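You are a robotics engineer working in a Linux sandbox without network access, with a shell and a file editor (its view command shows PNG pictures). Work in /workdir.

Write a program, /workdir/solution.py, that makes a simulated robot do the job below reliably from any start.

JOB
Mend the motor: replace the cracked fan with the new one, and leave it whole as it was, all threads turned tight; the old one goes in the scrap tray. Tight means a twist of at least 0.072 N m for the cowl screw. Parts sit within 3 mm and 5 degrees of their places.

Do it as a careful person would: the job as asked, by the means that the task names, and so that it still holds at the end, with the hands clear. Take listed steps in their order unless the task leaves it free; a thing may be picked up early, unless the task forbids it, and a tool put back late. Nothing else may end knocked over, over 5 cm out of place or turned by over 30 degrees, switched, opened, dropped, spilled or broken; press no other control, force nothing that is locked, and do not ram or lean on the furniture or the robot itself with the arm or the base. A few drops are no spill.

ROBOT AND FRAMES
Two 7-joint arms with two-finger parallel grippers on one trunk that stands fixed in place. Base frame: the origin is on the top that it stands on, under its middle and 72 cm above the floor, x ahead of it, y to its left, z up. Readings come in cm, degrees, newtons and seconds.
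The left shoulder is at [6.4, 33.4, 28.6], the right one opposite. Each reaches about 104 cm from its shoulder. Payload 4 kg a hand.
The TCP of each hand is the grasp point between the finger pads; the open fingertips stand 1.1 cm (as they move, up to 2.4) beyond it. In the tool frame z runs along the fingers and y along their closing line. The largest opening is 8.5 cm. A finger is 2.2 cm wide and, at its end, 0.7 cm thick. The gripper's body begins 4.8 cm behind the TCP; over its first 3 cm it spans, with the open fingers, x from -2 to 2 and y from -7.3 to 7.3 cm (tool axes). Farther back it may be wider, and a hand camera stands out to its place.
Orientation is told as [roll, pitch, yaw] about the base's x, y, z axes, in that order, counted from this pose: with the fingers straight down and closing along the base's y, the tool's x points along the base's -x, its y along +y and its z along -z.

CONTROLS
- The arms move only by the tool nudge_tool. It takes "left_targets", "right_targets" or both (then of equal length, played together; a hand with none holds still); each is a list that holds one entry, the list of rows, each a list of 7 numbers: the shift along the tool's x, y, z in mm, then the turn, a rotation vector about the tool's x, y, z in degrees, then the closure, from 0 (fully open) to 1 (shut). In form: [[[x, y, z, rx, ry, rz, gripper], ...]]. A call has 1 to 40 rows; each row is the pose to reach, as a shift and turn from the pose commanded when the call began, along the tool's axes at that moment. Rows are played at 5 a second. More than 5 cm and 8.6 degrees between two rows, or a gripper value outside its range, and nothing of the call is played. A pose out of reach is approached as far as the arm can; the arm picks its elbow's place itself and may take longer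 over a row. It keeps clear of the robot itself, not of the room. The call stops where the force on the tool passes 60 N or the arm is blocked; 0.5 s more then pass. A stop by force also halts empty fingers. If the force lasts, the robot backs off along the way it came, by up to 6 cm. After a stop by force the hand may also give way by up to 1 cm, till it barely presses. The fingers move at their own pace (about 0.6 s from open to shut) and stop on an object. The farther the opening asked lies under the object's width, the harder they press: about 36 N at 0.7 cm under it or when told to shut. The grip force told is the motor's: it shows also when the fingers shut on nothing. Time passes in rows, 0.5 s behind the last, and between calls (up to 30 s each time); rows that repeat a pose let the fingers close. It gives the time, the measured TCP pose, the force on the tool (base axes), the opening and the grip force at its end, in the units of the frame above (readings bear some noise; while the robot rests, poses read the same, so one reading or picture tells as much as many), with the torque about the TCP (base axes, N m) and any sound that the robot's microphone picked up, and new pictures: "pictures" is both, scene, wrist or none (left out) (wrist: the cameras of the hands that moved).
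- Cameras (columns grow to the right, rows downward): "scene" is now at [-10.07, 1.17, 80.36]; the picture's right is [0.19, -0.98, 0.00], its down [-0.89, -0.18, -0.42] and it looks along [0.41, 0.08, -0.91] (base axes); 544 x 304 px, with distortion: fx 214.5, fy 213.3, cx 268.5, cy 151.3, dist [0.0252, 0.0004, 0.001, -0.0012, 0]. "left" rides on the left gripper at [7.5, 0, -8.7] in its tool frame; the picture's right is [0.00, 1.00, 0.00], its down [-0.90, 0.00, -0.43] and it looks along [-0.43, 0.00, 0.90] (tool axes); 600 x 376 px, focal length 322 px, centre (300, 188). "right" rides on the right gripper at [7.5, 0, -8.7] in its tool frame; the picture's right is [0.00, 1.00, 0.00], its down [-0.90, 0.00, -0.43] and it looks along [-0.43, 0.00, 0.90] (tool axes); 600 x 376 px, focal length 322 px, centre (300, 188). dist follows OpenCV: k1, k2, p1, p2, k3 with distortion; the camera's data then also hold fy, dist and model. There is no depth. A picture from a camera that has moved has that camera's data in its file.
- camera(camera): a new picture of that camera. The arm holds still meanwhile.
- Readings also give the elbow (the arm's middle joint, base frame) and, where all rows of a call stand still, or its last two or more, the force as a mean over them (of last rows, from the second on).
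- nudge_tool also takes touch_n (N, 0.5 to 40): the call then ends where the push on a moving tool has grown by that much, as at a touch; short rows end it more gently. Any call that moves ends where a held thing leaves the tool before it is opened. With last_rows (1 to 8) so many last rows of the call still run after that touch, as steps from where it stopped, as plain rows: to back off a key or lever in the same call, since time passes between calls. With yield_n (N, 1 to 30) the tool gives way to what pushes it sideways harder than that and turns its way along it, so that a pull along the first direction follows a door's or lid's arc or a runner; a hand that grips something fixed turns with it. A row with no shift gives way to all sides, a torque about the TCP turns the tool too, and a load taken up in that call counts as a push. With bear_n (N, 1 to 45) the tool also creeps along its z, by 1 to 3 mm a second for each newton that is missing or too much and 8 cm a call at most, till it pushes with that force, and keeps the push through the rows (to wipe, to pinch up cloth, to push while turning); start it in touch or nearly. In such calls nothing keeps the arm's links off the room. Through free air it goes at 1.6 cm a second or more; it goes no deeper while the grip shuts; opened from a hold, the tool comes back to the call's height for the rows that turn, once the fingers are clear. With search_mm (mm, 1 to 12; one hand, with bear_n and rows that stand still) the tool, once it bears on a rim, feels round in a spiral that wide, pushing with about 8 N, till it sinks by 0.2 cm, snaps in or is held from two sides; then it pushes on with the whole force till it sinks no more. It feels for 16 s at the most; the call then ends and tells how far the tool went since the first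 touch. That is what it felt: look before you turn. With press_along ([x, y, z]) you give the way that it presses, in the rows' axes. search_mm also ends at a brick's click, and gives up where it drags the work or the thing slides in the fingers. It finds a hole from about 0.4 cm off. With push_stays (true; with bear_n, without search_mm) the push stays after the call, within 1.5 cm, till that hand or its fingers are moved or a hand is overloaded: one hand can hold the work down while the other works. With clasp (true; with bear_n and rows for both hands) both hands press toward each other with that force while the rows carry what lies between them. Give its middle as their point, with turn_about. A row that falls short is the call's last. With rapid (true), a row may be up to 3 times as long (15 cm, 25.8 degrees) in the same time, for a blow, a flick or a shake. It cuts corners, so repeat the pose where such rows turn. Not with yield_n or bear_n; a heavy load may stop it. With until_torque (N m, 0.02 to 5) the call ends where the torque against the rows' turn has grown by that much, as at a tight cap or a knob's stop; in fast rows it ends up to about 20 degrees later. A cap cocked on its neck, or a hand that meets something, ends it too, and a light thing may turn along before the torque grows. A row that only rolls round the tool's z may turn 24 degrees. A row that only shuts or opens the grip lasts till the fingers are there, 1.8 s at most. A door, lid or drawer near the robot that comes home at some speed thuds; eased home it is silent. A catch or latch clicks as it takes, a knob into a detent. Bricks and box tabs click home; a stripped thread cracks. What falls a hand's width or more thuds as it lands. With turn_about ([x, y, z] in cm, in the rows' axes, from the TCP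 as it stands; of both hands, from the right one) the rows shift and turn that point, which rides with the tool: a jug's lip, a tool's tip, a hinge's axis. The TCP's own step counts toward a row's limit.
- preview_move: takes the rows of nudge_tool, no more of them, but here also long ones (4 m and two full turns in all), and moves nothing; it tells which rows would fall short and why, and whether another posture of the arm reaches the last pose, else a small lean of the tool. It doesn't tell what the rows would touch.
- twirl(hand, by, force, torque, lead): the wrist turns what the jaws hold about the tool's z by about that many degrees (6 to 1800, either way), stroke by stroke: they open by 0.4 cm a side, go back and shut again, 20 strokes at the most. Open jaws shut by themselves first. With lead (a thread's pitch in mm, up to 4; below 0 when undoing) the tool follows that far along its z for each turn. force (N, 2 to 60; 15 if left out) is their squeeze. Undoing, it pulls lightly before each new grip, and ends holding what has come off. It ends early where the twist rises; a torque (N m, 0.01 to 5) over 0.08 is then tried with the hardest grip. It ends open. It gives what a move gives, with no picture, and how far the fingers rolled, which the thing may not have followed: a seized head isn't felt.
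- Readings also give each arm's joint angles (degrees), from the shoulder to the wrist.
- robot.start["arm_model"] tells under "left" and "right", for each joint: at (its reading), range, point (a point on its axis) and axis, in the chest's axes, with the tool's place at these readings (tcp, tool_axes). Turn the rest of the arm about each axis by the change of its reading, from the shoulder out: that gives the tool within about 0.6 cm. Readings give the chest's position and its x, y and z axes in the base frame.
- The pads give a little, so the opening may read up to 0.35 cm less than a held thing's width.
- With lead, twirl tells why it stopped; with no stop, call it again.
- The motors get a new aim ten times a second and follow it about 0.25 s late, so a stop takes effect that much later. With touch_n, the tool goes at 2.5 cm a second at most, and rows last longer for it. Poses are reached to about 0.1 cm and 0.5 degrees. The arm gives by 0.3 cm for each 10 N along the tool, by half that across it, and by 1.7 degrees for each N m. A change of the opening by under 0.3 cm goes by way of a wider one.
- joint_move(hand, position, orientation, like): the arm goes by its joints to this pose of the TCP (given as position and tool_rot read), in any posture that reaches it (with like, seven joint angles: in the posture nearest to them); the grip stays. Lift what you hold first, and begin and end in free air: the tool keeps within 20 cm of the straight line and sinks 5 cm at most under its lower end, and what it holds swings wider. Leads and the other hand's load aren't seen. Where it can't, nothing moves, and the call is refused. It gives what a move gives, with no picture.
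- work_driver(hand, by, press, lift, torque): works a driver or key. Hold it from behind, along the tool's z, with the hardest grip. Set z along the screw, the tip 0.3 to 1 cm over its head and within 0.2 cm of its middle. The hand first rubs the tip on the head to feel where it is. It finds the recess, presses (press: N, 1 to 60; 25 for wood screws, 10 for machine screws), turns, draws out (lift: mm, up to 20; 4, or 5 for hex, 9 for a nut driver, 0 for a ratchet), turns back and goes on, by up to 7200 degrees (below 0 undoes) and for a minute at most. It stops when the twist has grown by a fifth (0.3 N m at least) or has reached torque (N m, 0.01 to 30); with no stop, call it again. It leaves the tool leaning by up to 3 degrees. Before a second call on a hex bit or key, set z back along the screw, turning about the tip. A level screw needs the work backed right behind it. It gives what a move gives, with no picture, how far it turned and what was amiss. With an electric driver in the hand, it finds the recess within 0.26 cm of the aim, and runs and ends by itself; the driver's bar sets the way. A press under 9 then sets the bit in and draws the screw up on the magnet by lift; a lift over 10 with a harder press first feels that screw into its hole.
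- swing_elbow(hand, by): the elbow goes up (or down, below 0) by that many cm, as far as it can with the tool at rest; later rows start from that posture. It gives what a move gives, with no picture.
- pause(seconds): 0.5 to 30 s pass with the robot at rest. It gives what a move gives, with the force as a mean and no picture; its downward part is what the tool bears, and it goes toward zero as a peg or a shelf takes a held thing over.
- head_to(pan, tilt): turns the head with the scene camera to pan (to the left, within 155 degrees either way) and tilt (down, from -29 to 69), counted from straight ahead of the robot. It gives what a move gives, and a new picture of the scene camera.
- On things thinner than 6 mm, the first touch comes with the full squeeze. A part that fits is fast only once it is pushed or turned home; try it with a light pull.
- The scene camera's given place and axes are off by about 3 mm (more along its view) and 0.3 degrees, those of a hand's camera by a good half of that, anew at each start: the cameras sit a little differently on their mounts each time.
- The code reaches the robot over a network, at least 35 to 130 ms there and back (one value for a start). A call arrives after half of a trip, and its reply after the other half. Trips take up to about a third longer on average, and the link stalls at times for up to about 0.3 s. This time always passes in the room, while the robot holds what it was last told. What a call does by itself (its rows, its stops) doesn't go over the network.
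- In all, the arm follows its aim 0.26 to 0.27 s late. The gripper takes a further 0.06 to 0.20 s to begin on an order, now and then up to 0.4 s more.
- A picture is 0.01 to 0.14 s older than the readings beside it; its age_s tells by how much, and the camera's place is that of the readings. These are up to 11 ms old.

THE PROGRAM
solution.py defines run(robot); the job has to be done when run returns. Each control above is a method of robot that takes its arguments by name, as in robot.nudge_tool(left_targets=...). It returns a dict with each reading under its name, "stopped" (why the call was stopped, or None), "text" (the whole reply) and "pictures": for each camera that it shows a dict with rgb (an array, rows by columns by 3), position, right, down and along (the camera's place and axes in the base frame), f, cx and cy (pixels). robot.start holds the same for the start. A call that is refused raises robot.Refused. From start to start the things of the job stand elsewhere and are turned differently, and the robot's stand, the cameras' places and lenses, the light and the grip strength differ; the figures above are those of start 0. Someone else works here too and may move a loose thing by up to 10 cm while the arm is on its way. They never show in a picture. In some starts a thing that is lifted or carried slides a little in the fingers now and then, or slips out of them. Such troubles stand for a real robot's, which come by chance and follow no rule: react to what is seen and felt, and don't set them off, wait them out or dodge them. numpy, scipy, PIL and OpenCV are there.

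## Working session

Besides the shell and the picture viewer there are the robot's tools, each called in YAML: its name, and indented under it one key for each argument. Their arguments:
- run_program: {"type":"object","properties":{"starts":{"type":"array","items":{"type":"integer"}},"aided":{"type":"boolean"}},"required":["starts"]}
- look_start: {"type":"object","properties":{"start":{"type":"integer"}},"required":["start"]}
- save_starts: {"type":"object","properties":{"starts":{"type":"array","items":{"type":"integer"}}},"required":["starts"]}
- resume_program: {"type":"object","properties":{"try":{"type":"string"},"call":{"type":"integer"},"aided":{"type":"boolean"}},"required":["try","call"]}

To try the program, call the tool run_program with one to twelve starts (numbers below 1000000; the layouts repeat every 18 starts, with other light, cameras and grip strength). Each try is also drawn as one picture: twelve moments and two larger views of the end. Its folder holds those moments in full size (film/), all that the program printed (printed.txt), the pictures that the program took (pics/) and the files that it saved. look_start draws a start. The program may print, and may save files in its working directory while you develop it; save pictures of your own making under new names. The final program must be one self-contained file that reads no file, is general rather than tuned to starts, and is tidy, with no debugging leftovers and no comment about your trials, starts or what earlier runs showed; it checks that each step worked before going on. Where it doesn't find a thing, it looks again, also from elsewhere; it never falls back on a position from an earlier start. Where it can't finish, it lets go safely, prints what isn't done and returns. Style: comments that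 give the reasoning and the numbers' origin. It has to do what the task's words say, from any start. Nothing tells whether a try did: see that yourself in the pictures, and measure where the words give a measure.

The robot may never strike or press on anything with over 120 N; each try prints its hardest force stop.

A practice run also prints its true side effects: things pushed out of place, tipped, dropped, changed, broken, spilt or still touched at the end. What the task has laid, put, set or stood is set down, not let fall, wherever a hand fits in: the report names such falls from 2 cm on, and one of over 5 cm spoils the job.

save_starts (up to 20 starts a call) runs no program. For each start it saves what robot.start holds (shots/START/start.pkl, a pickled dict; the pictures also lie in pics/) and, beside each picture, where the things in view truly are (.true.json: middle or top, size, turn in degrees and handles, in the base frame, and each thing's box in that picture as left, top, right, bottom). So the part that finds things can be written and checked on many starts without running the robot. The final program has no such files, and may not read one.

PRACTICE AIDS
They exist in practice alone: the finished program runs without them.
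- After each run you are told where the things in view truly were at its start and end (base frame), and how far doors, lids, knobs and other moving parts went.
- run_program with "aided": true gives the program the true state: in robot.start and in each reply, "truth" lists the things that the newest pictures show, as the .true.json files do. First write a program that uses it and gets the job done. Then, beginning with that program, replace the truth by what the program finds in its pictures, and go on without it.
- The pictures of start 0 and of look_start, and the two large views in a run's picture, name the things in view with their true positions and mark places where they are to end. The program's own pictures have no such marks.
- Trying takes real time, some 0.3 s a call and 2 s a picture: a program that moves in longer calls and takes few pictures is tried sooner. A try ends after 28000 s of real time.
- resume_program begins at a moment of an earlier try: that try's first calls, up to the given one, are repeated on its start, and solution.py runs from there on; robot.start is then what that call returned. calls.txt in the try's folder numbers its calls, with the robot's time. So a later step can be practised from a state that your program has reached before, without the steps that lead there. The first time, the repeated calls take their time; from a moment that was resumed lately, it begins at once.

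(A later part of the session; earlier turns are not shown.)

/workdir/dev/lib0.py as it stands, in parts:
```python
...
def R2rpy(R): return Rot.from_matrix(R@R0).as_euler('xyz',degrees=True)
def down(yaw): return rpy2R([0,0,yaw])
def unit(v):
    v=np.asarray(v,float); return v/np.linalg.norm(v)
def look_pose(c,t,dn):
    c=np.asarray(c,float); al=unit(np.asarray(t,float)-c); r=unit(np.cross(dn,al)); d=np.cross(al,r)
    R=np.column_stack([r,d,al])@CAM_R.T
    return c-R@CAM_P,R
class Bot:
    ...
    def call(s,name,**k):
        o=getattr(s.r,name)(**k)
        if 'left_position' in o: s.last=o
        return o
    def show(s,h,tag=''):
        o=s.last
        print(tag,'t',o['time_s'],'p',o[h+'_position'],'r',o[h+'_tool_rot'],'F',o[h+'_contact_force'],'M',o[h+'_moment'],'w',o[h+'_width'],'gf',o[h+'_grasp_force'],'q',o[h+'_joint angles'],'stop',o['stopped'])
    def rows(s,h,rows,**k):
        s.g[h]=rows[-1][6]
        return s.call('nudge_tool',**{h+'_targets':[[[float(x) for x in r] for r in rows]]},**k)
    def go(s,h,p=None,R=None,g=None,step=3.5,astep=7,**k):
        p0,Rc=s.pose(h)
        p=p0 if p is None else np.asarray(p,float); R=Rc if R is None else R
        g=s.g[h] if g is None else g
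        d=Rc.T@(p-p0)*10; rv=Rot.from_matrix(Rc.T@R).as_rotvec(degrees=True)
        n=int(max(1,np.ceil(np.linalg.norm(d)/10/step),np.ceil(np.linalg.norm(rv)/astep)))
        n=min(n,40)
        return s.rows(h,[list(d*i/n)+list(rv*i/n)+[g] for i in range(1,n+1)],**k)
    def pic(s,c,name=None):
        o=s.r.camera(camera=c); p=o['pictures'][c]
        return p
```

run_program:
  starts: [0]

```text
start 0: the program ran to its end; ended at 10 s after 8 calls; force stops 0; side effects: none; picture: runs/003_start0/film.png
truly, at the start (base frame, cm): new fan middle [25.9, 0.1, 1.1], turned -24.0 degrees; fan cowl middle [37.5, 12.0, 14.7], turned 45.0 degrees; cowl screw middle [33.4, 7.9, 12.5], turned 45.0 degrees; cowl screw middle [41.6, 16.1, 12.5], turned 45.0 degrees; cracked fan middle [37.5, 12.0, 14.0], turned 45.0 degrees; scrap tray top [10.1, 13.0, 0.4], turned -26.0 degrees; electric cross screwdriver middle [51.5, 36.2, 15.9], turned 45.0 degrees; way bar (green end pushed in: it drives in; red: o middle [51.2, 36.5, 10.8], slid to -0.5 (shut -0.5, open 0.5); leaflet middle [34.4, 47.5, 13.3], turned 34.0 degrees
truly, at the end (base frame, cm): new fan middle [25.9, 0.1, 1.1], turned -24.0 degrees; fan cowl middle [37.5, 12.0, 14.7], turned 45.0 degrees; cowl screw middle [33.4, 7.9, 12.5], turned 45.0 degrees; cracked fan middle [37.5, 12.0, 14.0], turned 45.0 degrees; scrap tray top [10.1, 13.0, 0.4], turned -26.0 degrees; electric cross screwdriver middle [51.5, 36.2, 15.9], turned 45.0 degrees; leaflet middle [34.4, 47.5, 13.3], turned 34.0 degrees
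truly, parts that move: way bar (green end pushed in: it drives in; red: o slides from -5 (shut) to 5 (open) mm: -5 at the start, -5 to -5 on the way, -5 at the end; electric cross screwdriver shaft turns from 0 (shut) to 360 (open) degrees: -0 at the start, -0 to -0 on the way, -0 at the end
[47.63625221 27.8764491  39.70391532] [  0.         -13.18573498 124.        ]
 t 4.2 p [47.59, 27.85, 39.66] r [0.0, -13.2, 124.1] F [-0.2, -0.4, -0.2] M [0.01, 0.0, 0.01] w 8.53 gf 0.0 q [31.1, 22.5, 29.6, 65.3, -0.4, 102.8, 53.2] stop None
[31.34993119 28.77412151 28.30137959] [  0.         -11.48509356 124.        ]
 t 6.2 p [31.37, 28.91, 28.3] r [-0.1, -11.4, 124.1] F [0.1, -0.2, 0.3] M [-0.01, -0.05, -0.02] w 8.53 gf 0.1 q [40.8, 1.0, 24.0, 111.6, 7.0, 76.5, 36.9] stop None
[42.12741964 36.04362926 28.30137959] [  0.         -11.48509356 124.        ]
 t 7.9 p [42.19, 36.04, 28.32] r [0.1, -11.5, 124.2] F [-0.2, 0.7, -0.5] M [-0.05, -0.02, -0.02] w 8.53 gf 0.1 q [28.9, 15.1, 33.7, 96.8, 1.6, 76.4, 59.7] stop None
[52.90490808 43.313137   28.30137959] [  0.         -11.48509356 124.        ]
 t 9.6 p [52.97, 43.28, 28.21] r [0.3, -11.5, 123.7] F [0.8, 0.1, -0.2] M [0.01, 0.01, 0.0] w 8.53 gf 0.1 q [13.0, 30.4, 32.7, 75.2, -5.0, 82.3, 73.5] stop None
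time_s: 9.6
left_position: [52.97, 43.28, 28.21]
left_tool_rot: [0.3, -11.5, 123.7]
left_contact_force: [0.8, 0.1, -0.2]
left_moment: [0.01, 0.01, 0.0]
left_width: 8.53
left_grasp_force: 0.1
left_joint angles: [13.0, 30.4, 32.7, 75.2, -5.0, 82.3, 73.5]
left_elbow: [27.43, 28.9, 64.68]
right_position: [37.48, -3.31, 34.28]
right_tool_rot: [0.0, 0.0, 0.0]
right_contact_force: [-0.6, 0.4, 0.9]
right_moment: [0.01, -0.01, -0.02]
right_width: 8.52
right_grasp_force: 0.1
right_joint angles: [43.2, 16.6, 0.0, 80.1, 0.0, 83.2, 136.9]
right_elbow: [15.19, -25.21, 68.96]
left joints allow a turn about the tool's z of: [120.0, -290.0]
chest position: [0.02, 0.0, 28.59]
chest axes: [[1.0, 0.0, 0.0], [0.0, 1.0, 0.0], [0.0, 0.0, 1.0]]
head pan, tilt: [11.2, 65.2]
```

```bash
cd /workdir; ls -R runs/003_start0; cat runs/003_start0/calls.txt | cut -c1-200; python3 - <<'E'
import cv2,glob,numpy as np
fs=sorted(glob.glob('runs/003_start0/pics/*_left.png'))
ims=[cv2.resize(cv2.imread(f)[::-1,::-1],None,fx=1.5,fy=1.5,interpolation=cv2.INTER_CUBIC) for f in fs[-4:]]
cv2.imwrite('v/a.png',np.vstack([np.hstack(ims[:2]),np.hstack(ims[2:])]))
E
```

```text
runs/003_start0:
calls.txt
film
film.png
pics
printed.txt
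solution.py

runs/003_start0/film:
00_0s.png
01_0s.png
02_0s.png
03_6s.png
04_6s.png
05_6s.png
06_6s.png
07_6s.png
08_6s.png
09_10s.png
10_10s.png
11_10s.png

runs/003_start0/pics:
000_left.json
000_left.png
000_right.json
000_right.png
000_scene.json
000_scene.png
002_left.json
002_left.png
005_left.json
005_left.png
007_left.json
007_left.png
009_left.json
009_left.png
1 4.2 s nudge_tool
2 4.3 s camera
3 6.2 s nudge_tool
4 6.3 s camera
5 7.9 s nudge_tool
6 8.0 s camera
7 9.6 s nudge_tool
8 9.7 s camera
```

View /workdir/v/a.png

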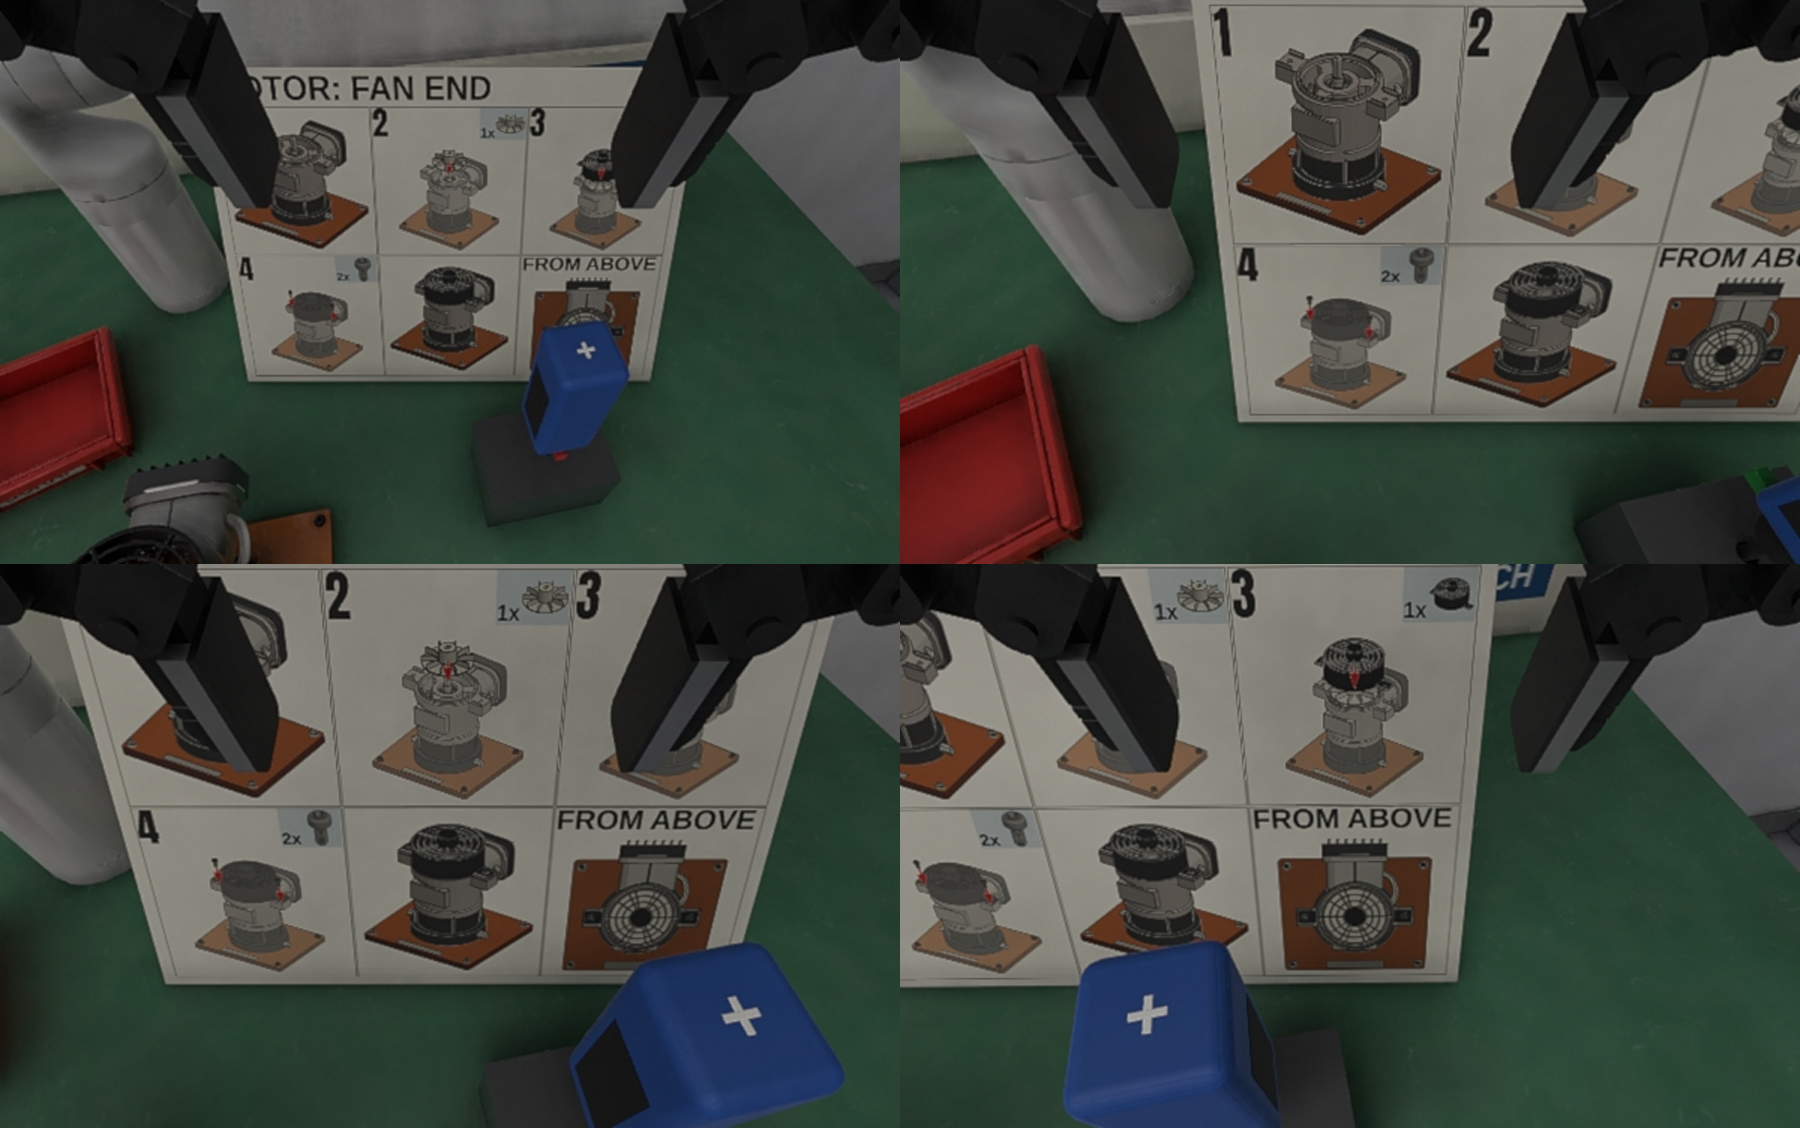

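```bash
cd /workdir; cat dev/lib0.py > solution.py; cat >> solution.py <<'E'
def run(robot):
    b=Bot(robot); h='left'
    b.go('right',[30,-30,35])
    M=np.array([37.5,12,0]); u=unit([1,1,0]); v=unit([-1,1,0]); Z=np.array([0,0,1.])
    def view(c,t,dn):
        p,R=look_pose(c,t,dn); print(p,R2rpy(R))
        b.go(h,p,R); b.go(h,p,R); b.show(h); b.pic(h)
    # motor from above
    view(M+Z*34,M+Z*14+v*2,v)
    view(M+Z*32-v*12,M+Z*17,v)
    view(M+Z*27-u*5.8-v*3,M+Z*13-u*5.8+v*1,v)
    # driver from the front
    D=np.array([51.5,36.2,0])
    b.go(h,M+Z*35)
    view(D+Z*25-v*22,D+Z*15,v)
    view(D+Z*15-v*20,D+Z*13,Z)
    b.go(h,D+Z*35-v*10,down(135))
    view(D+Z*40,D+Z*15+v*2,v)
    view(D+Z*25-u*20,D+Z*14,u)
    Y=M+u*15
    view(Y+Z*18-v*5,Y+v*1,v)
    b.go(h,M+Z*35+u*10,down(135))
    F=np.array([25.9,0.1,0])
    b.go(h,F+Z*35,down(135))
    view(F+Z*15,F+v*1,v)
    view(F+Z*12-v*9,F+Z*2+v*1,v)
E
```

```text
(no output)
```

run_program:
  starts: [0]

```text
start 0: the program ran to its end; ended at 48 s after 35 calls; force stops 0; side effects: none; picture: runs/004_start0/film.png
truly, at the start (base frame, cm): new fan middle [25.9, 0.1, 1.1], turned -24.0 degrees; fan cowl middle [37.5, 12.0, 14.7], turned 45.0 degrees; cowl screw middle [33.4, 7.9, 12.5], turned 45.0 degrees; cowl screw middle [41.6, 16.1, 12.5], turned 45.0 degrees; cracked fan middle [37.5, 12.0, 14.0], turned 45.0 degrees; scrap tray top [10.1, 13.0, 0.4], turned -26.0 degrees; electric cross screwdriver middle [51.5, 36.2, 15.9], turned 45.0 degrees; way bar (green end pushed in: it drives in; red: o middle [51.2, 36.5, 10.8], slid to -0.5 (shut -0.5, open 0.5); leaflet middle [34.4, 47.5, 13.3], turned 34.0 degrees
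truly, at the end (base frame, cm): new fan middle [25.9, 0.1, 1.1], turned -24.0 degrees; fan cowl middle [37.5, 12.0, 14.7], turned 45.0 degrees; cracked fan middle [37.5, 12.0, 14.0], turned 45.0 degrees; scrap tray top [10.1, 13.0, 0.4], turned -26.0 degrees; scrap tray middle [10.1, 13.0, 2.0], turned 64.0 degrees
truly, parts that move: way bar (green end pushed in: it drives in; red: o slides from -5 (shut) to 5 (open) mm: -5 at the start, -5 to -5 on the way, -5 at the end; electric cross screwdriver shaft turns from 0 (shut) to 360 (open) degrees: -0 at the start, -0 to -0 on the way, -0 at the end
[34.59268175 14.90731825 23.27456289] [  0.          19.78940686 135.        ]
 t 7.8 p [34.61, 14.96, 23.25] r [-0.3, 19.9, 134.9] F [-0.5, -0.3, 0.2] M [-0.03, -0.01, 0.01] w 8.53 gf 0.1 q [28.8, -2.8, 2.1, 128.3, -10.0, 35.8, 25.6] stop None
[39.42067751 10.07932249 25.23598106] [  0.         -13.15980825 135.        ]
 t 10.4 p [39.4, 10.02, 25.16] r [0.2, -13.1, 134.7] F [-0.2, -0.5, -0.8] M [-0.01, 0.04, -0.02] w 8.53 gf 0.0 q [35.7, 25.5, -0.2, 85.5, 2.0, 82.0, 8.8] stop None
[31.31149489  9.98606645 17.17578151] [  0.          9.5546041 135.       ]
 t 12.8 p [31.36, 10.01, 17.18] r [0.0, 9.4, 135.2] F [0.4, -0.2, -0.1] M [0.01, -0.02, 0.01] w 8.53 gf 0.0 q [38.3, 9.8, -3.5, 125.6, 0.1, 35.2, 2.9] stop None
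[59.03819419 28.66180581 23.16741142] [  0.         -40.05604522 135.        ]
 t 18.5 p [57.8, 27.67, 23.63] r [-0.1, -37.4, 134.7] F [-0.6, -0.3, 0.3] M [-0.02, -0.02, 0.02] w 8.53 gf 0.2 q [22.7, 60.1, 26.1, 34.3, 2.0, 117.6, 42.8] stop None
[57.63257853 30.06742147 16.90630277] [  0.         -58.78940686 135.        ]
 t 20.3 p [57.78, 27.97, 23.12] r [-0.6, -38.7, 134.8] F [0.3, -0.5, 0.9] M [0.01, 0.01, -0.01] w 8.53 gf 0.0 q [23.6, 61.0, 28.9, 34.7, 1.0, 117.3, 43.8] stop None
[48.74370101 38.95629899 29.19511075] [  0.          20.92607874 135.        ]
 t 24.6 p [48.76, 38.89, 29.18] r [-0.1, 21.0, 135.0] F [0.1, 0.3, -1.6] M [0.03, -0.01, 0.0] w 8.53 gf 0.1 q [-3.0, 11.5, 22.8, 101.2, -27.2, 63.3, 81.4] stop None
[45.2540751  29.9540751  22.30932866] [  0.         -35.68920626  45.        ]
 t 29.2 p [45.26, 29.91, 22.27] r [0.2, -35.4, 45.1] F [0.7, 0.1, 0.8] M [0.0, -0.02, 0.03] w 8.53 gf 0.0 q [38.9, 11.9, 9.8, 123.2, 47.7, 45.8, 70.9] stop None
[47.13575329 23.57745015  8.44358663] [  0.           7.06505118 135.        ]
 t 33.5 p [47.18, 23.55, 8.38] r [-0.2, 7.3, 134.9] F [0.0, -0.7, 0.5] M [-0.03, -0.01, 0.0] w 8.53 gf 0.2 q [12.4, 30.0, 3.6, 115.5, -12.3, 29.1, 46.2] stop None
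[23.24526353  2.75473647  4.14436789] [-1.27222187e-14  2.16859252e+01  1.35000000e+02]
 t 44.3 p [23.21, 2.75, 4.15] r [0.2, 21.9, 135.0] F [-0.3, 0.0, 0.6] M [-0.01, -0.03, -0.01] w 8.53 gf 0.0 q [60.4, 32.6, -9.0, 145.0, -36.3, -21.9, 14.5] stop None
[25.21132689  0.78867311  6.30257047] [  0.  -19.5 135. ]
 t 47.4 p [25.2, 0.76, 6.3] r [0.2, -19.6, 135.4] F [-0.3, -0.5, 0.6] M [0.0, 0.0, 0.0] w 8.53 gf 0.0 q [72.7, 43.6, 26.3, 100.4, -22.5, 61.7, 9.4] stop None
```

```bash
cd /workdir; cat > dev/sheet.py <<'E'
import cv2,glob,sys,numpy as np,os
# usage: sheet.py out scale cols files...
out,sc,cols=sys.argv[1],float(sys.argv[2]),int(sys.argv[3])
ims=[]
for f in sys.argv[4:]:
    im=cv2.imread(f)
    g=float(os.environ.get('GAMMA',1))
    im=(255*(im/255.)**g).astype(np.uint8)
    im=cv2.resize(im,(int(600*sc),int(376*sc)),interpolation=cv2.INTER_CUBIC)
    cv2.putText(im,f.replace('runs/','').replace('/pics','').replace('.png',''),(5,16),0,0.5,(0,255,255),1)
    ims.append(im)
while len(ims)%cols: ims.append(np.zeros_like(ims[0]))
cv2.imwrite(out,np.vstack([np.hstack(ims[i:i+cols]) for i in range(0,len(ims),cols)]))
E
fs=($(ls runs/004_start0/pics/*_left.png)); echo ${fs[@]}; GAMMA=0.7 python3 dev/sheet.py v/a.png 1.5 2 ${fs[@]:1:4}; GAMMA=0.7 python3 dev/sheet.py v/b.png 1.5 2 ${fs[@]:5:6}
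```

```text
runs/004_start0/pics/000_left.png runs/004_start0/pics/005_left.png runs/004_start0/pics/008_left.png runs/004_start0/pics/012_left.png runs/004_start0/pics/017_left.png runs/004_start0/pics/020_left.png runs/004_start0/pics/025_left.png runs/004_start0/pics/029_left.png runs/004_start0/pics/032_left.png runs/004_start0/pics/039_left.png runs/004_start0/pics/043_left.png
```

View /workdir/v/a.png

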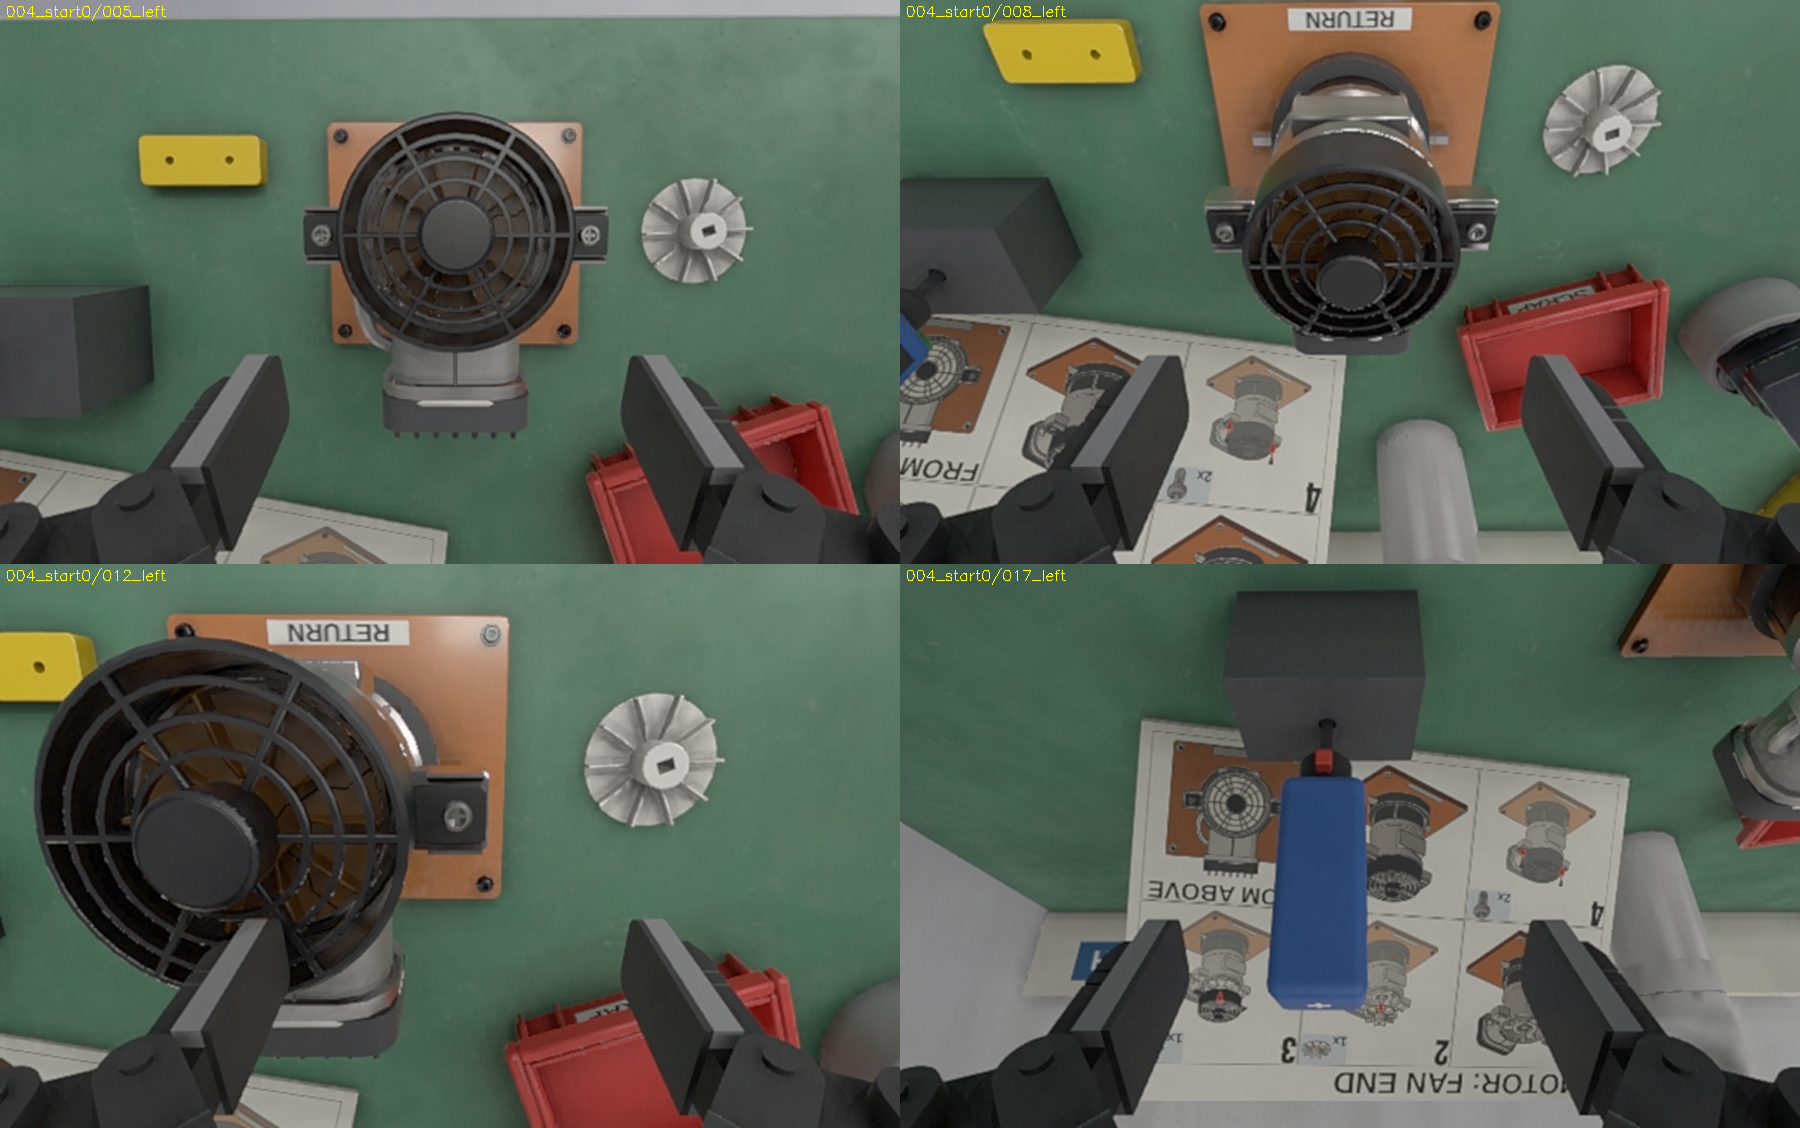

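View /workdir/v/b.png

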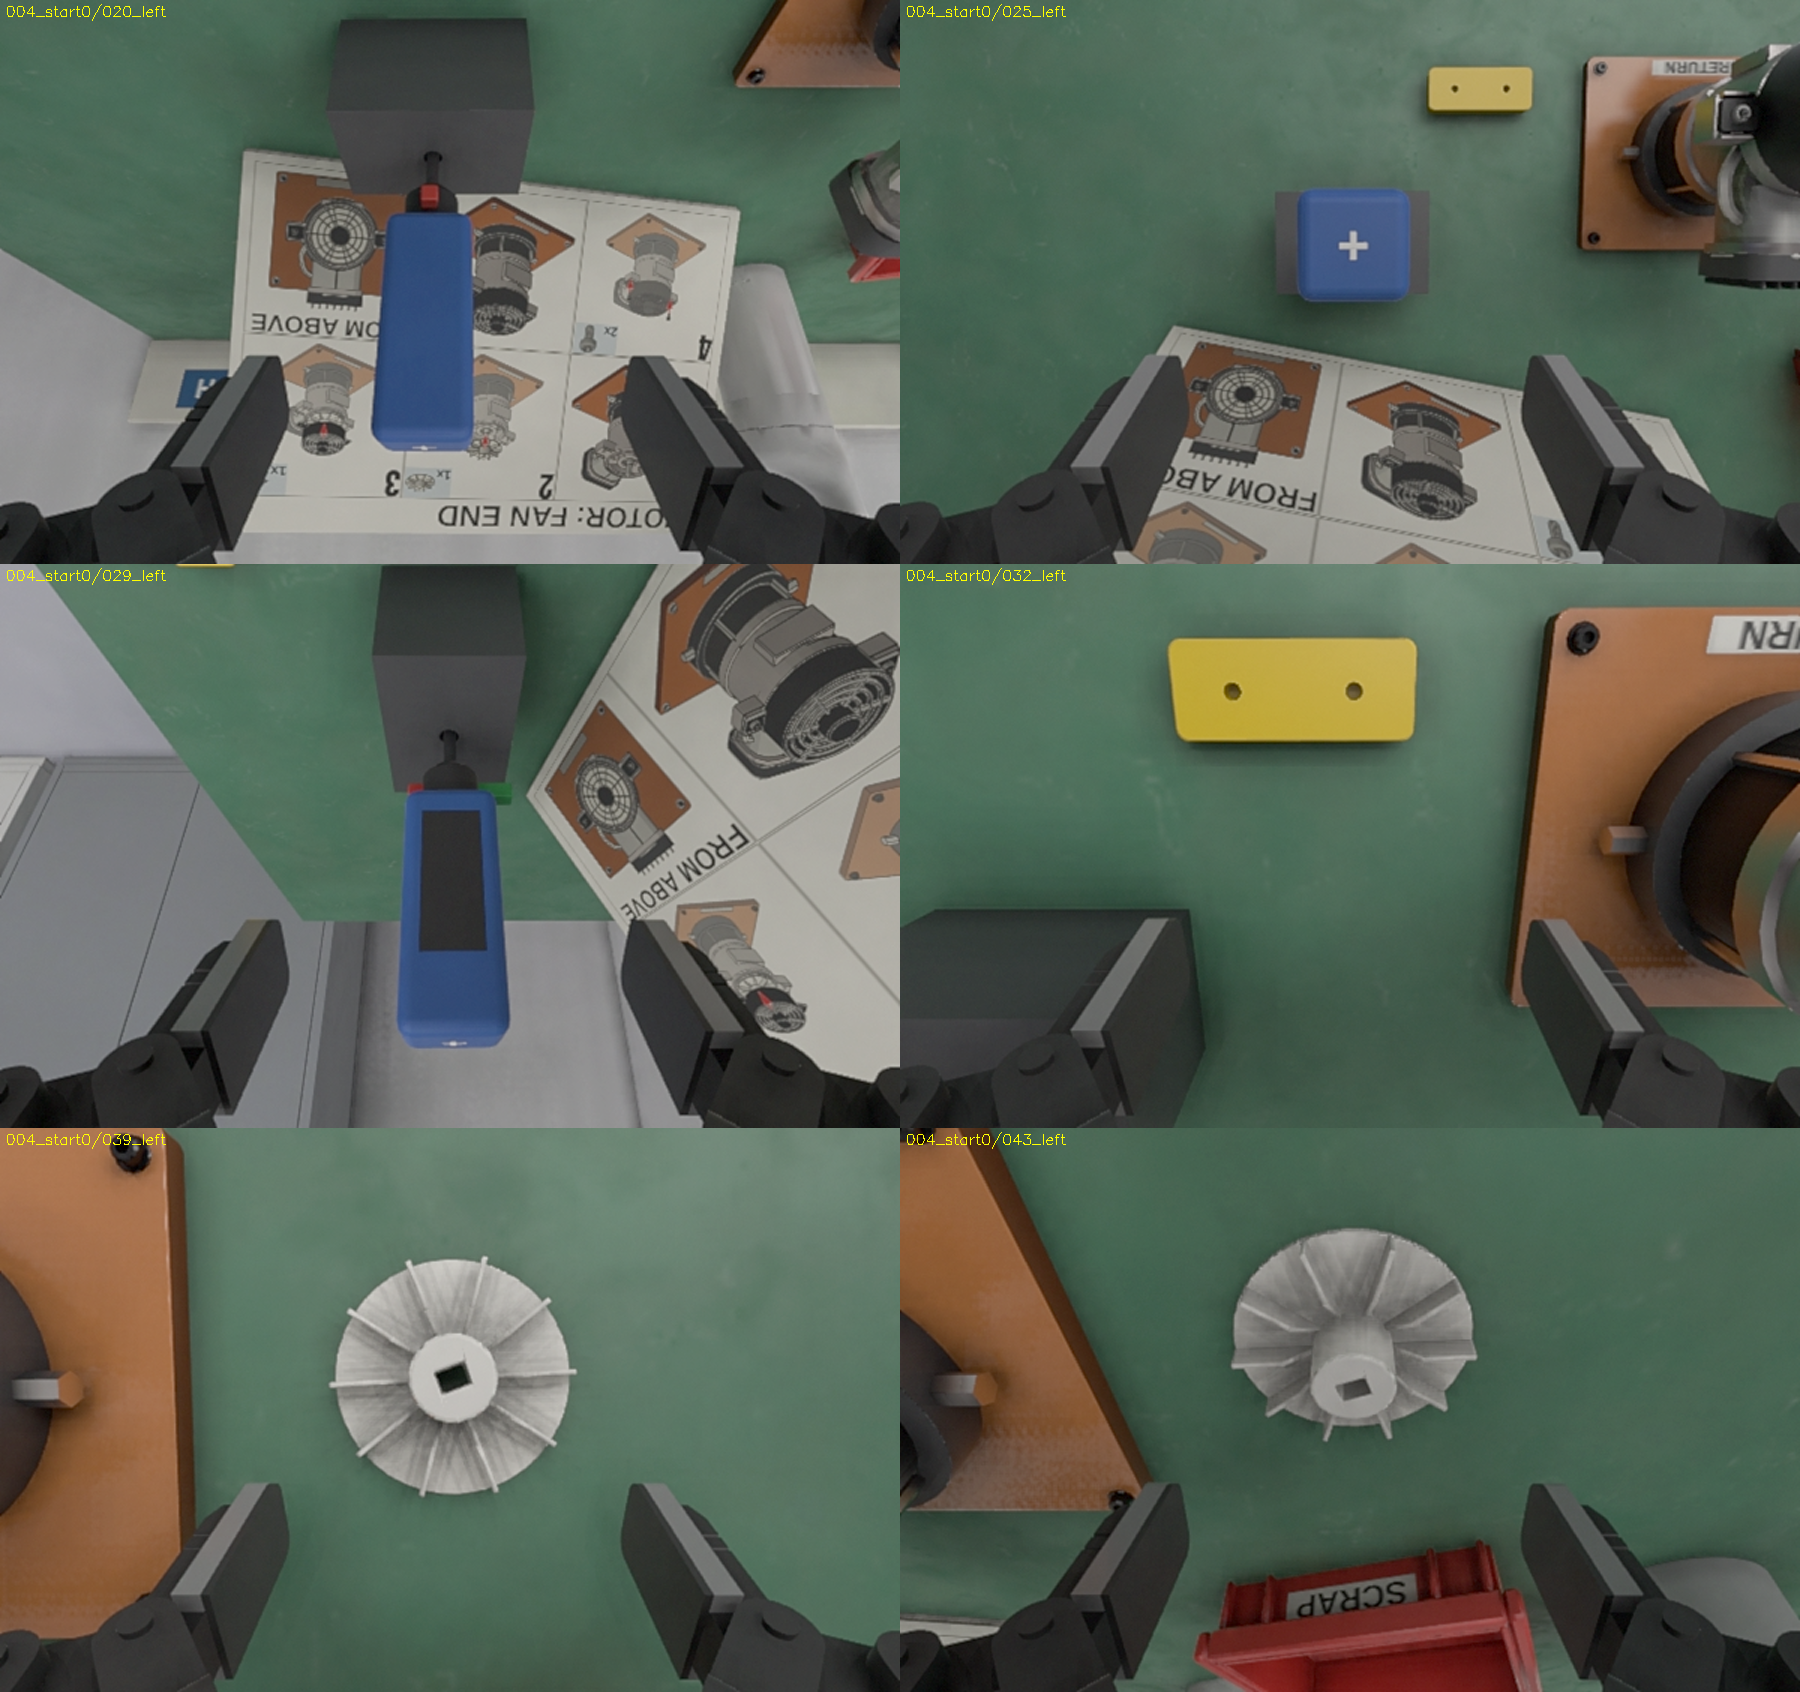

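View /workdir/runs/004_start0/film.png

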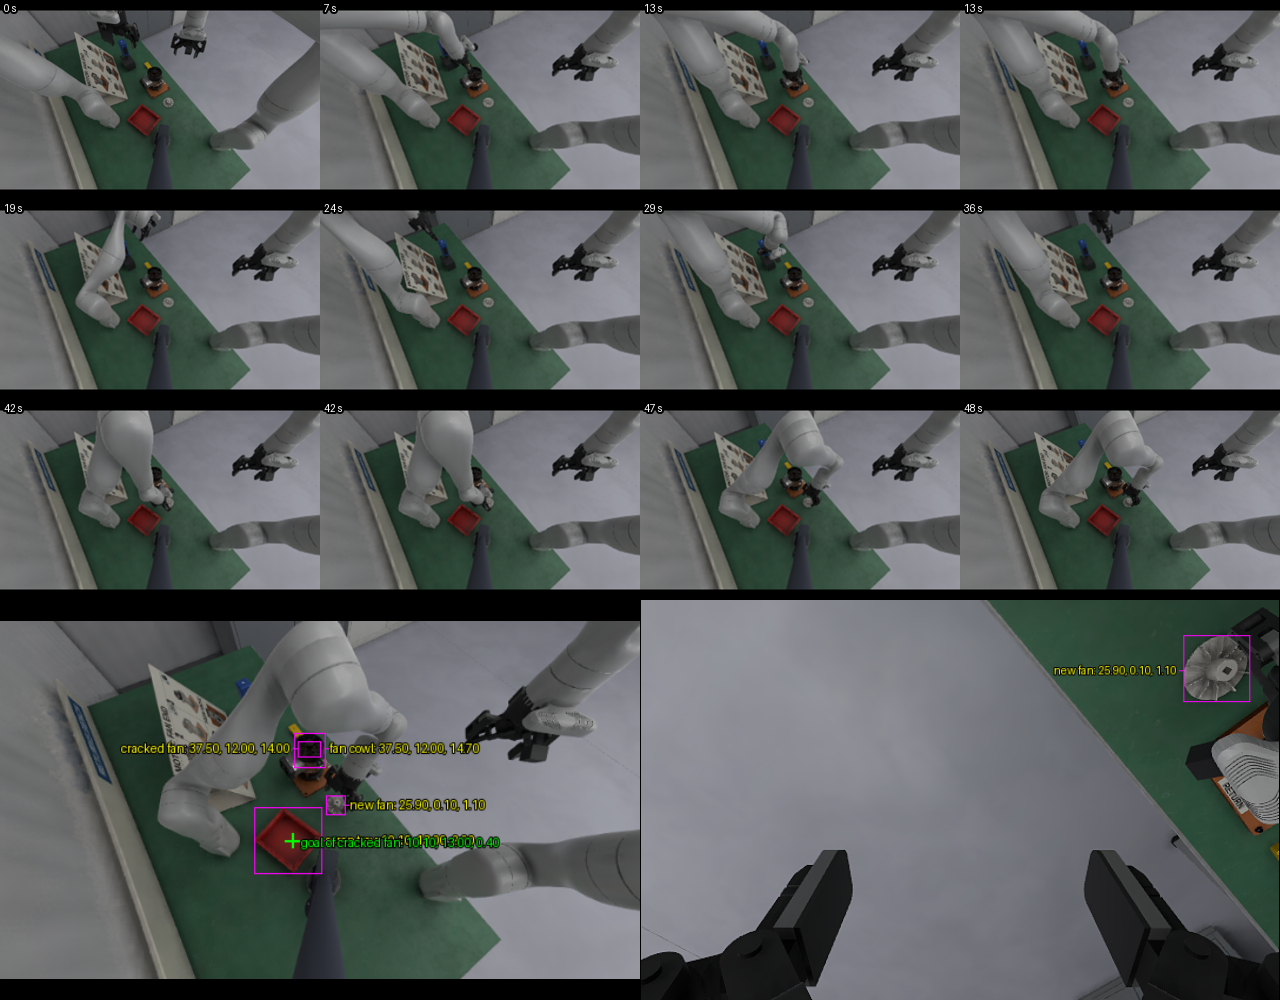

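```bash
cd /workdir; cat > dev/geo.py <<'E'
import json,numpy as np,cv2
def load(f):
    f=f.replace('.png','')
    c=json.load(open(f+'.json')); c={k:(np.array(v) if isinstance(v,list) else v) for k,v in c.items()}
    c['rgb']=cv2.imread(f+'.png')[:,:,::-1].copy(); return c
def ray(c,x,y):
    d=c['right']*(x-c['cx'])/c['f']+c['down']*(y-c['cy'])/c['f']+c['along']; return d/np.linalg.norm(d)
def tri(obs):
    A=np.zeros((3,3)); b=np.zeros(3)
    for c,x,y in obs:
        d=ray(c,x,y); P=np.eye(3)-np.outer(d,d); A+=P; b+=P@c['position']
    p=np.linalg.solve(A,b)
    return p,[np.linalg.norm(np.cross(p-c['position'],ray(c,x,y))) for c,x,y in obs]
def onz(c,x,y,z):
    d=ray(c,x,y); return c['position']+d*(z-c['position'][2])/d[2]
def onplane(c,x,y,p,n):
    d=ray(c,x,y); return c['position']+d*((p-c['position'])@n)/(d@n)
E
cat > dev/m1.py <<'E'
import sys; sys.path.insert(0,'dev')
from geo import *
np.set_printoptions(precision=2,suppress=True)
L=lambda n: load(f'runs/004_start0/pics/{n:03d}_left')
M=np.array([37.5,12,0]); u=np.array([1,1,0])/2**.5; v=np.array([-1,1,0])/2**.5
loc=lambda p: np.array([(p-M)@u,(p-M)@v,p[2]])
def o(n,X,Y): return (L(n),(X%900)/1.5,(Y%564)/1.5)
def T(name,*ob):
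    p,e=tri([o(*x) for x in ob]); print(name,loc(p),np.array(e))
T('screw-',(5,590,235),(8,1478,233),(12,456,817))
T('screw+',(5,321,235),(8,1225,233))
T('hole near',(5,229,160),(8,1095,54),(25,1506,89),(32,1354,691))
T('hole far',(5,169,160),(8,1026,54),(25,1455,89),(32,1232,691))
T('knob',(5,456,235),(8,1351,282),(12,197,851))
T('spoke end +u',(5,345,235),(8,1251,267),(12,46,842))
T('fan hole',(5,709,231),(8,1612,134),(12,666,766),(39,453,1377),(43,1354,1389))
T('stand hole',(17,1327,724),(20,433,157),(29,449,736))
T('cross',(17,1319,1005),(25,1353,245),(29,454,1043))
T('bolt',(5,569,135),(8,1482,20),(12,491,634))
T('bolt',(5,341,135),(8,1217,22),(32,1583,637),(25,1600,68))
T('bolt',(5,345,331),(25,1594,238),(17,1640,645))
D=np.array([51.5,36.2,0])
for n,X,Y in [(29,512,785),(29,512,803),(29,408,788),(29,424,775),(29,476,775),(29,407,800),(29,494,800),(29,443,750),(29,456,750)]:
    print(X,Y,loc(onplane(*o(n,X,Y),D,u)))
for n,X,Y in [(29,422,811),(29,479,811),(29,420,950),(29,487,950)]:
    print('pad',X,Y,loc(onplane(*o(n,X,Y),D-u*2.1,u)))
for n,X,Y in [(17,1225,678),(17,1425,678),(17,1247,760),(17,1415,760)]:
    print('stand',X,Y,loc(onz(*o(n,X,Y),7.0)))
for n,X,Y in [(32,1168,639),(32,1417,639),(32,1178,741),(32,1414,741),(32,1345,691),(32,1363,691)]:
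    print('block',X,Y,loc(onz(*o(n,X,Y),1.5)))
E
python3 dev/m1.py
```

```text
screw- [-5.96  0.05 13.27] [0.03 0.06 0.04]
screw+ [ 5.63  0.06 13.1 ] [0. 0.]
hole near [14.8  -4.9   1.35] [0.02 0.01 0.04 0.04]
hole far [18.79 -4.91  1.39] [0.02 0.02 0.05 0.04]
knob [-0.16  0.06 16.81] [0.01 0.01 0.01]
spoke end +u [ 4.02  0.1  15.76] [0.03 0.03 0.06]
fan hole [-16.8   -0.23   2.23] [0.03 0.03 0.03 0.04 0.02]
stand hole [26.87  7.15  7.01] [0.04 0.07 0.1 ]
cross [26.86  7.3  22.62] [0.02 0.08 0.08]
bolt [-7.77 -6.55  1.17] [0.03 0.02 0.01]
bolt [ 7.39 -6.55  1.09] [0.05 0.05 0.05 0.02]
bolt [7.37 6.68 1.11] [0.02 0.04 0.04]
512 785 [27.01 10.43 10.29]
512 803 [27.01 10.36 11.4 ]
408 788 [27.01  5.11 10.48]
424 775 [27.01  5.91  9.66]
476 775 [27.01  8.6   9.65]
407 800 [27.01  5.09 11.22]
494 800 [27.01  9.46 11.22]
443 750 [27.01  6.88  7.99]
456 750 [27.01  7.58  7.99]
pad 422 811 [24.91  6.   13.26]
pad 479 811 [24.91  8.53 13.26]
pad 420 950 [24.91  6.08 19.57]
pad 487 950 [24.91  8.63 19.57]
stand 1225 678 [31.94  3.61  7.  ]
stand 1425 678 [21.65  3.67  7.  ]
stand 1247 760 [32.15 10.47  7.  ]
stand 1415 760 [21.38 10.54  7.  ]
block 1168 639 [20.71 -6.49  1.5 ]
block 1417 639 [12.85 -6.47  1.5 ]
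block 1178 741 [20.75 -3.32  1.5 ]
block 1414 741 [12.82 -3.31  1.5 ]
block 1345 691 [15.13 -4.91  1.5 ]
block 1363 691 [14.54 -4.91  1.5 ]
```

```bash
cd /workdir; cat >> dev/lib0.py <<'E'
M=np.array([37.5,12,0]); u=unit([1,1,0]); v=unit([-1,1,0]); Z=np.array([0,0,1.])
def W(a,b,c): return M+u*a+v*b+Z*c
np.set_printoptions(precision=2,suppress=True)
def loc(p): return np.array([(p-M)@u,(p-M)@v,p[2]])
def extra(o):
    return [l for l in o['text'].split('\n') if not l.startswith(('left_','right_','chest','head pan','time_s'))]
def view(b,h,c,t,dn):
    p,R=look_pose(c,t,dn)
    b.go(h,p,R); b.go(h,p,R); b.show(h); return b.pic(h)
E
cat dev/lib0.py > solution.py; cat >> solution.py <<'E'
def run(robot):
    b=Bot(robot); h='left'; R=down(135)
    b.go('right',[30,-30,35])
    b.go(h,W(27,7.1,32),R); b.go(h,W(27,7.1,32),R); b.show(h)
    b.go(h,W(27,7.1,19.3),R,touch_n=5); b.go(h,W(27,7.1,19.3),R); b.show(h); b.pic(h)
    o=b.rows(h,[[0]*6+[1]]*2); b.show(h); print(extra(o)); b.pic(h)
    o=b.go(h,W(27,7.1,37),R); b.show(h); print(extra(o)); b.pic(h)
    o=b.call('pause',seconds=1); b.show(h)
    b.go(h,W(-5.8,0,37),R);b.go(h,W(-5.8,0,37),R); b.show(h); b.pic(h)
    view(b,'right',W(-20,-14,28),W(-5.8,0,19),unit(W(-5.8,0,19)-W(-20,-14,19)))
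E
```

```text
(no output)
```

run_program:
  starts: [0]

```text
start 0: the program ran to its end; ended at 28 s after 17 calls; force stops 0; side effects: ret driver power is still touched; picture: runs/005_start0/film.png
truly, at the start (base frame, cm): new fan middle [25.9, 0.1, 1.1], turned -24.0 degrees; fan cowl middle [37.5, 12.0, 14.7], turned 45.0 degrees; cowl screw middle [33.4, 7.9, 12.5], turned 45.0 degrees; cowl screw middle [41.6, 16.1, 12.5], turned 45.0 degrees; cracked fan middle [37.5, 12.0, 14.0], turned 45.0 degrees; scrap tray top [10.1, 13.0, 0.4], turned -26.0 degrees; electric cross screwdriver middle [51.5, 36.2, 15.9], turned 45.0 degrees; way bar (green end pushed in: it drives in; red: o middle [51.2, 36.5, 10.8], slid to -0.5 (shut -0.5, open 0.5); leaflet middle [34.4, 47.5, 13.3], turned 34.0 degrees
truly, at the end (base frame, cm): new fan middle [25.9, 0.1, 1.1], turned -24.0 degrees; fan cowl middle [37.5, 12.0, 14.7], turned 45.0 degrees; cowl screw middle [33.4, 7.9, 12.5], turned 45.0 degrees; cowl screw middle [41.6, 16.1, 12.5], turned 45.0 degrees; cracked fan middle [37.5, 12.0, 14.0], turned 45.0 degrees; scrap tray top [10.1, 13.0, 0.4], turned -26.0 degrees; electric cross screwdriver middle [33.4, 8.1, 33.4], turned 45.0 degrees; way bar (green end pushed in: it drives in; red: o middle [33.0, 8.4, 28.3], slid to -0.5 (shut -0.5, open 0.5); electric cross screwdriver shaft middle [33.4, 8.0, 23.0], turned to 0.0 degrees (shut 0.0, open 360.0); scrap tray middle [10.1, 13.0, 2.0], turned 64.0 degrees
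truly, parts that move: way bar (green end pushed in: it drives in; red: o slides from -5 (shut) to 5 (open) mm: -5 at the start, -5 to -5 on the way, -5 at the end; electric cross screwdriver shaft turns from 0 (shut) to 360 (open) degrees: 0 at the start, 0 to 0 on the way, 0 at the end
 t 7.8 p [51.57, 36.09, 31.93] r [-0.1, 0.4, 135.3] F [-0.5, -0.3, 0.3] M [-0.03, -0.01, 0.01] w 8.53 gf 0.1 q [21.2, 22.2, 38.4, 80.4, -14.1, 81.8, 61.8] stop None
 t 14.3 p [51.56, 36.11, 19.4] r [-0.1, 0.4, 134.8] F [0.3, -0.1, -0.6] M [0.01, 0.04, 0.01] w 8.53 gf 0.0 q [19.8, 28.6, 35.8, 95.6, -18.9, 61.6, 66.9] stop None
 t 16.4 p [51.58, 36.12, 19.41] r [0.0, 0.4, 134.8] F [0.2, -0.6, 0.0] M [-0.01, -0.01, 0.0] w 4.24 gf 35.4 q [19.7, 28.6, 35.8, 95.5, -18.9, 61.7, 66.9] stop None
["left joints allow a turn about the tool's z of: [180.0, -280.0]"]
 t 18.3 p [51.58, 36.05, 36.94] r [0.0, -0.3, 135.3] F [-0.2, -0.7, -3.1] M [0.01, -0.01, 0.01] w 4.24 gf 34.9 q [20.3, 21.8, 38.2, 71.5, -13.1, 91.2, 60.3] stop None
["left joints allow a turn about the tool's z of: [120.0, -270.0]"]
 t 20.0 p [51.59, 36.03, 36.98] r [0.0, -0.2, 135.3] F [0.3, 0.0, -2.1] M [0.0, 0.03, 0.03] w 4.24 gf 35.1 q [20.3, 21.7, 38.3, 71.6, -13.0, 91.1, 60.3] stop None
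 t 23.4 p [33.41, 8.02, 36.9] r [-0.2, 0.3, 134.9] F [-0.5, -0.5, -3.4] M [-0.03, 0.01, -0.03] w 4.24 gf 34.9 q [60.9, 7.5, 21.8, 87.4, -2.6, 85.4, 6.1] stop None
 t 27.9 p [33.38, -0.74, 26.21] r [-0.5, -40.0, 89.8] F [0.9, 0.2, 0.2] M [-0.01, -0.01, 0.0] w 8.52 gf 0.0 q [145.9, -57.4, 71.1, 123.9, 57.4, 46.0, 173.9] stop None
```

```bash
cd /workdir; cat runs/005_start0/calls.txt; ls runs/005_start0/pics/*.png; GAMMA=0.7 python3 dev/sheet.py v/a.png 1.2 2 $(ls runs/005_start0/pics/*.png | tail -n 4)
```

```text
1 2.4 s nudge_tool
2 7.0 s nudge_tool
3 7.8 s nudge_tool
4 13.5 s nudge_tool
5 14.3 s nudge_tool
6 14.4 s camera
7 16.4 s nudge_tool
8 16.5 s camera
9 18.3 s nudge_tool
10 18.4 s camera
11 20.0 s pause
12 22.6 s nudge_tool
13 23.4 s nudge_tool
14 23.5 s camera
15 27.0 s nudge_tool
16 27.9 s nudge_tool
17 28.0 s camera
runs/005_start0/pics/000_left.png
runs/005_start0/pics/000_right.png
runs/005_start0/pics/000_scene.png
runs/005_start0/pics/008_left.png
runs/005_start0/pics/010_left.png
runs/005_start0/pics/012_left.png
runs/005_start0/pics/017_left.png
runs/005_start0/pics/021_right.png
```

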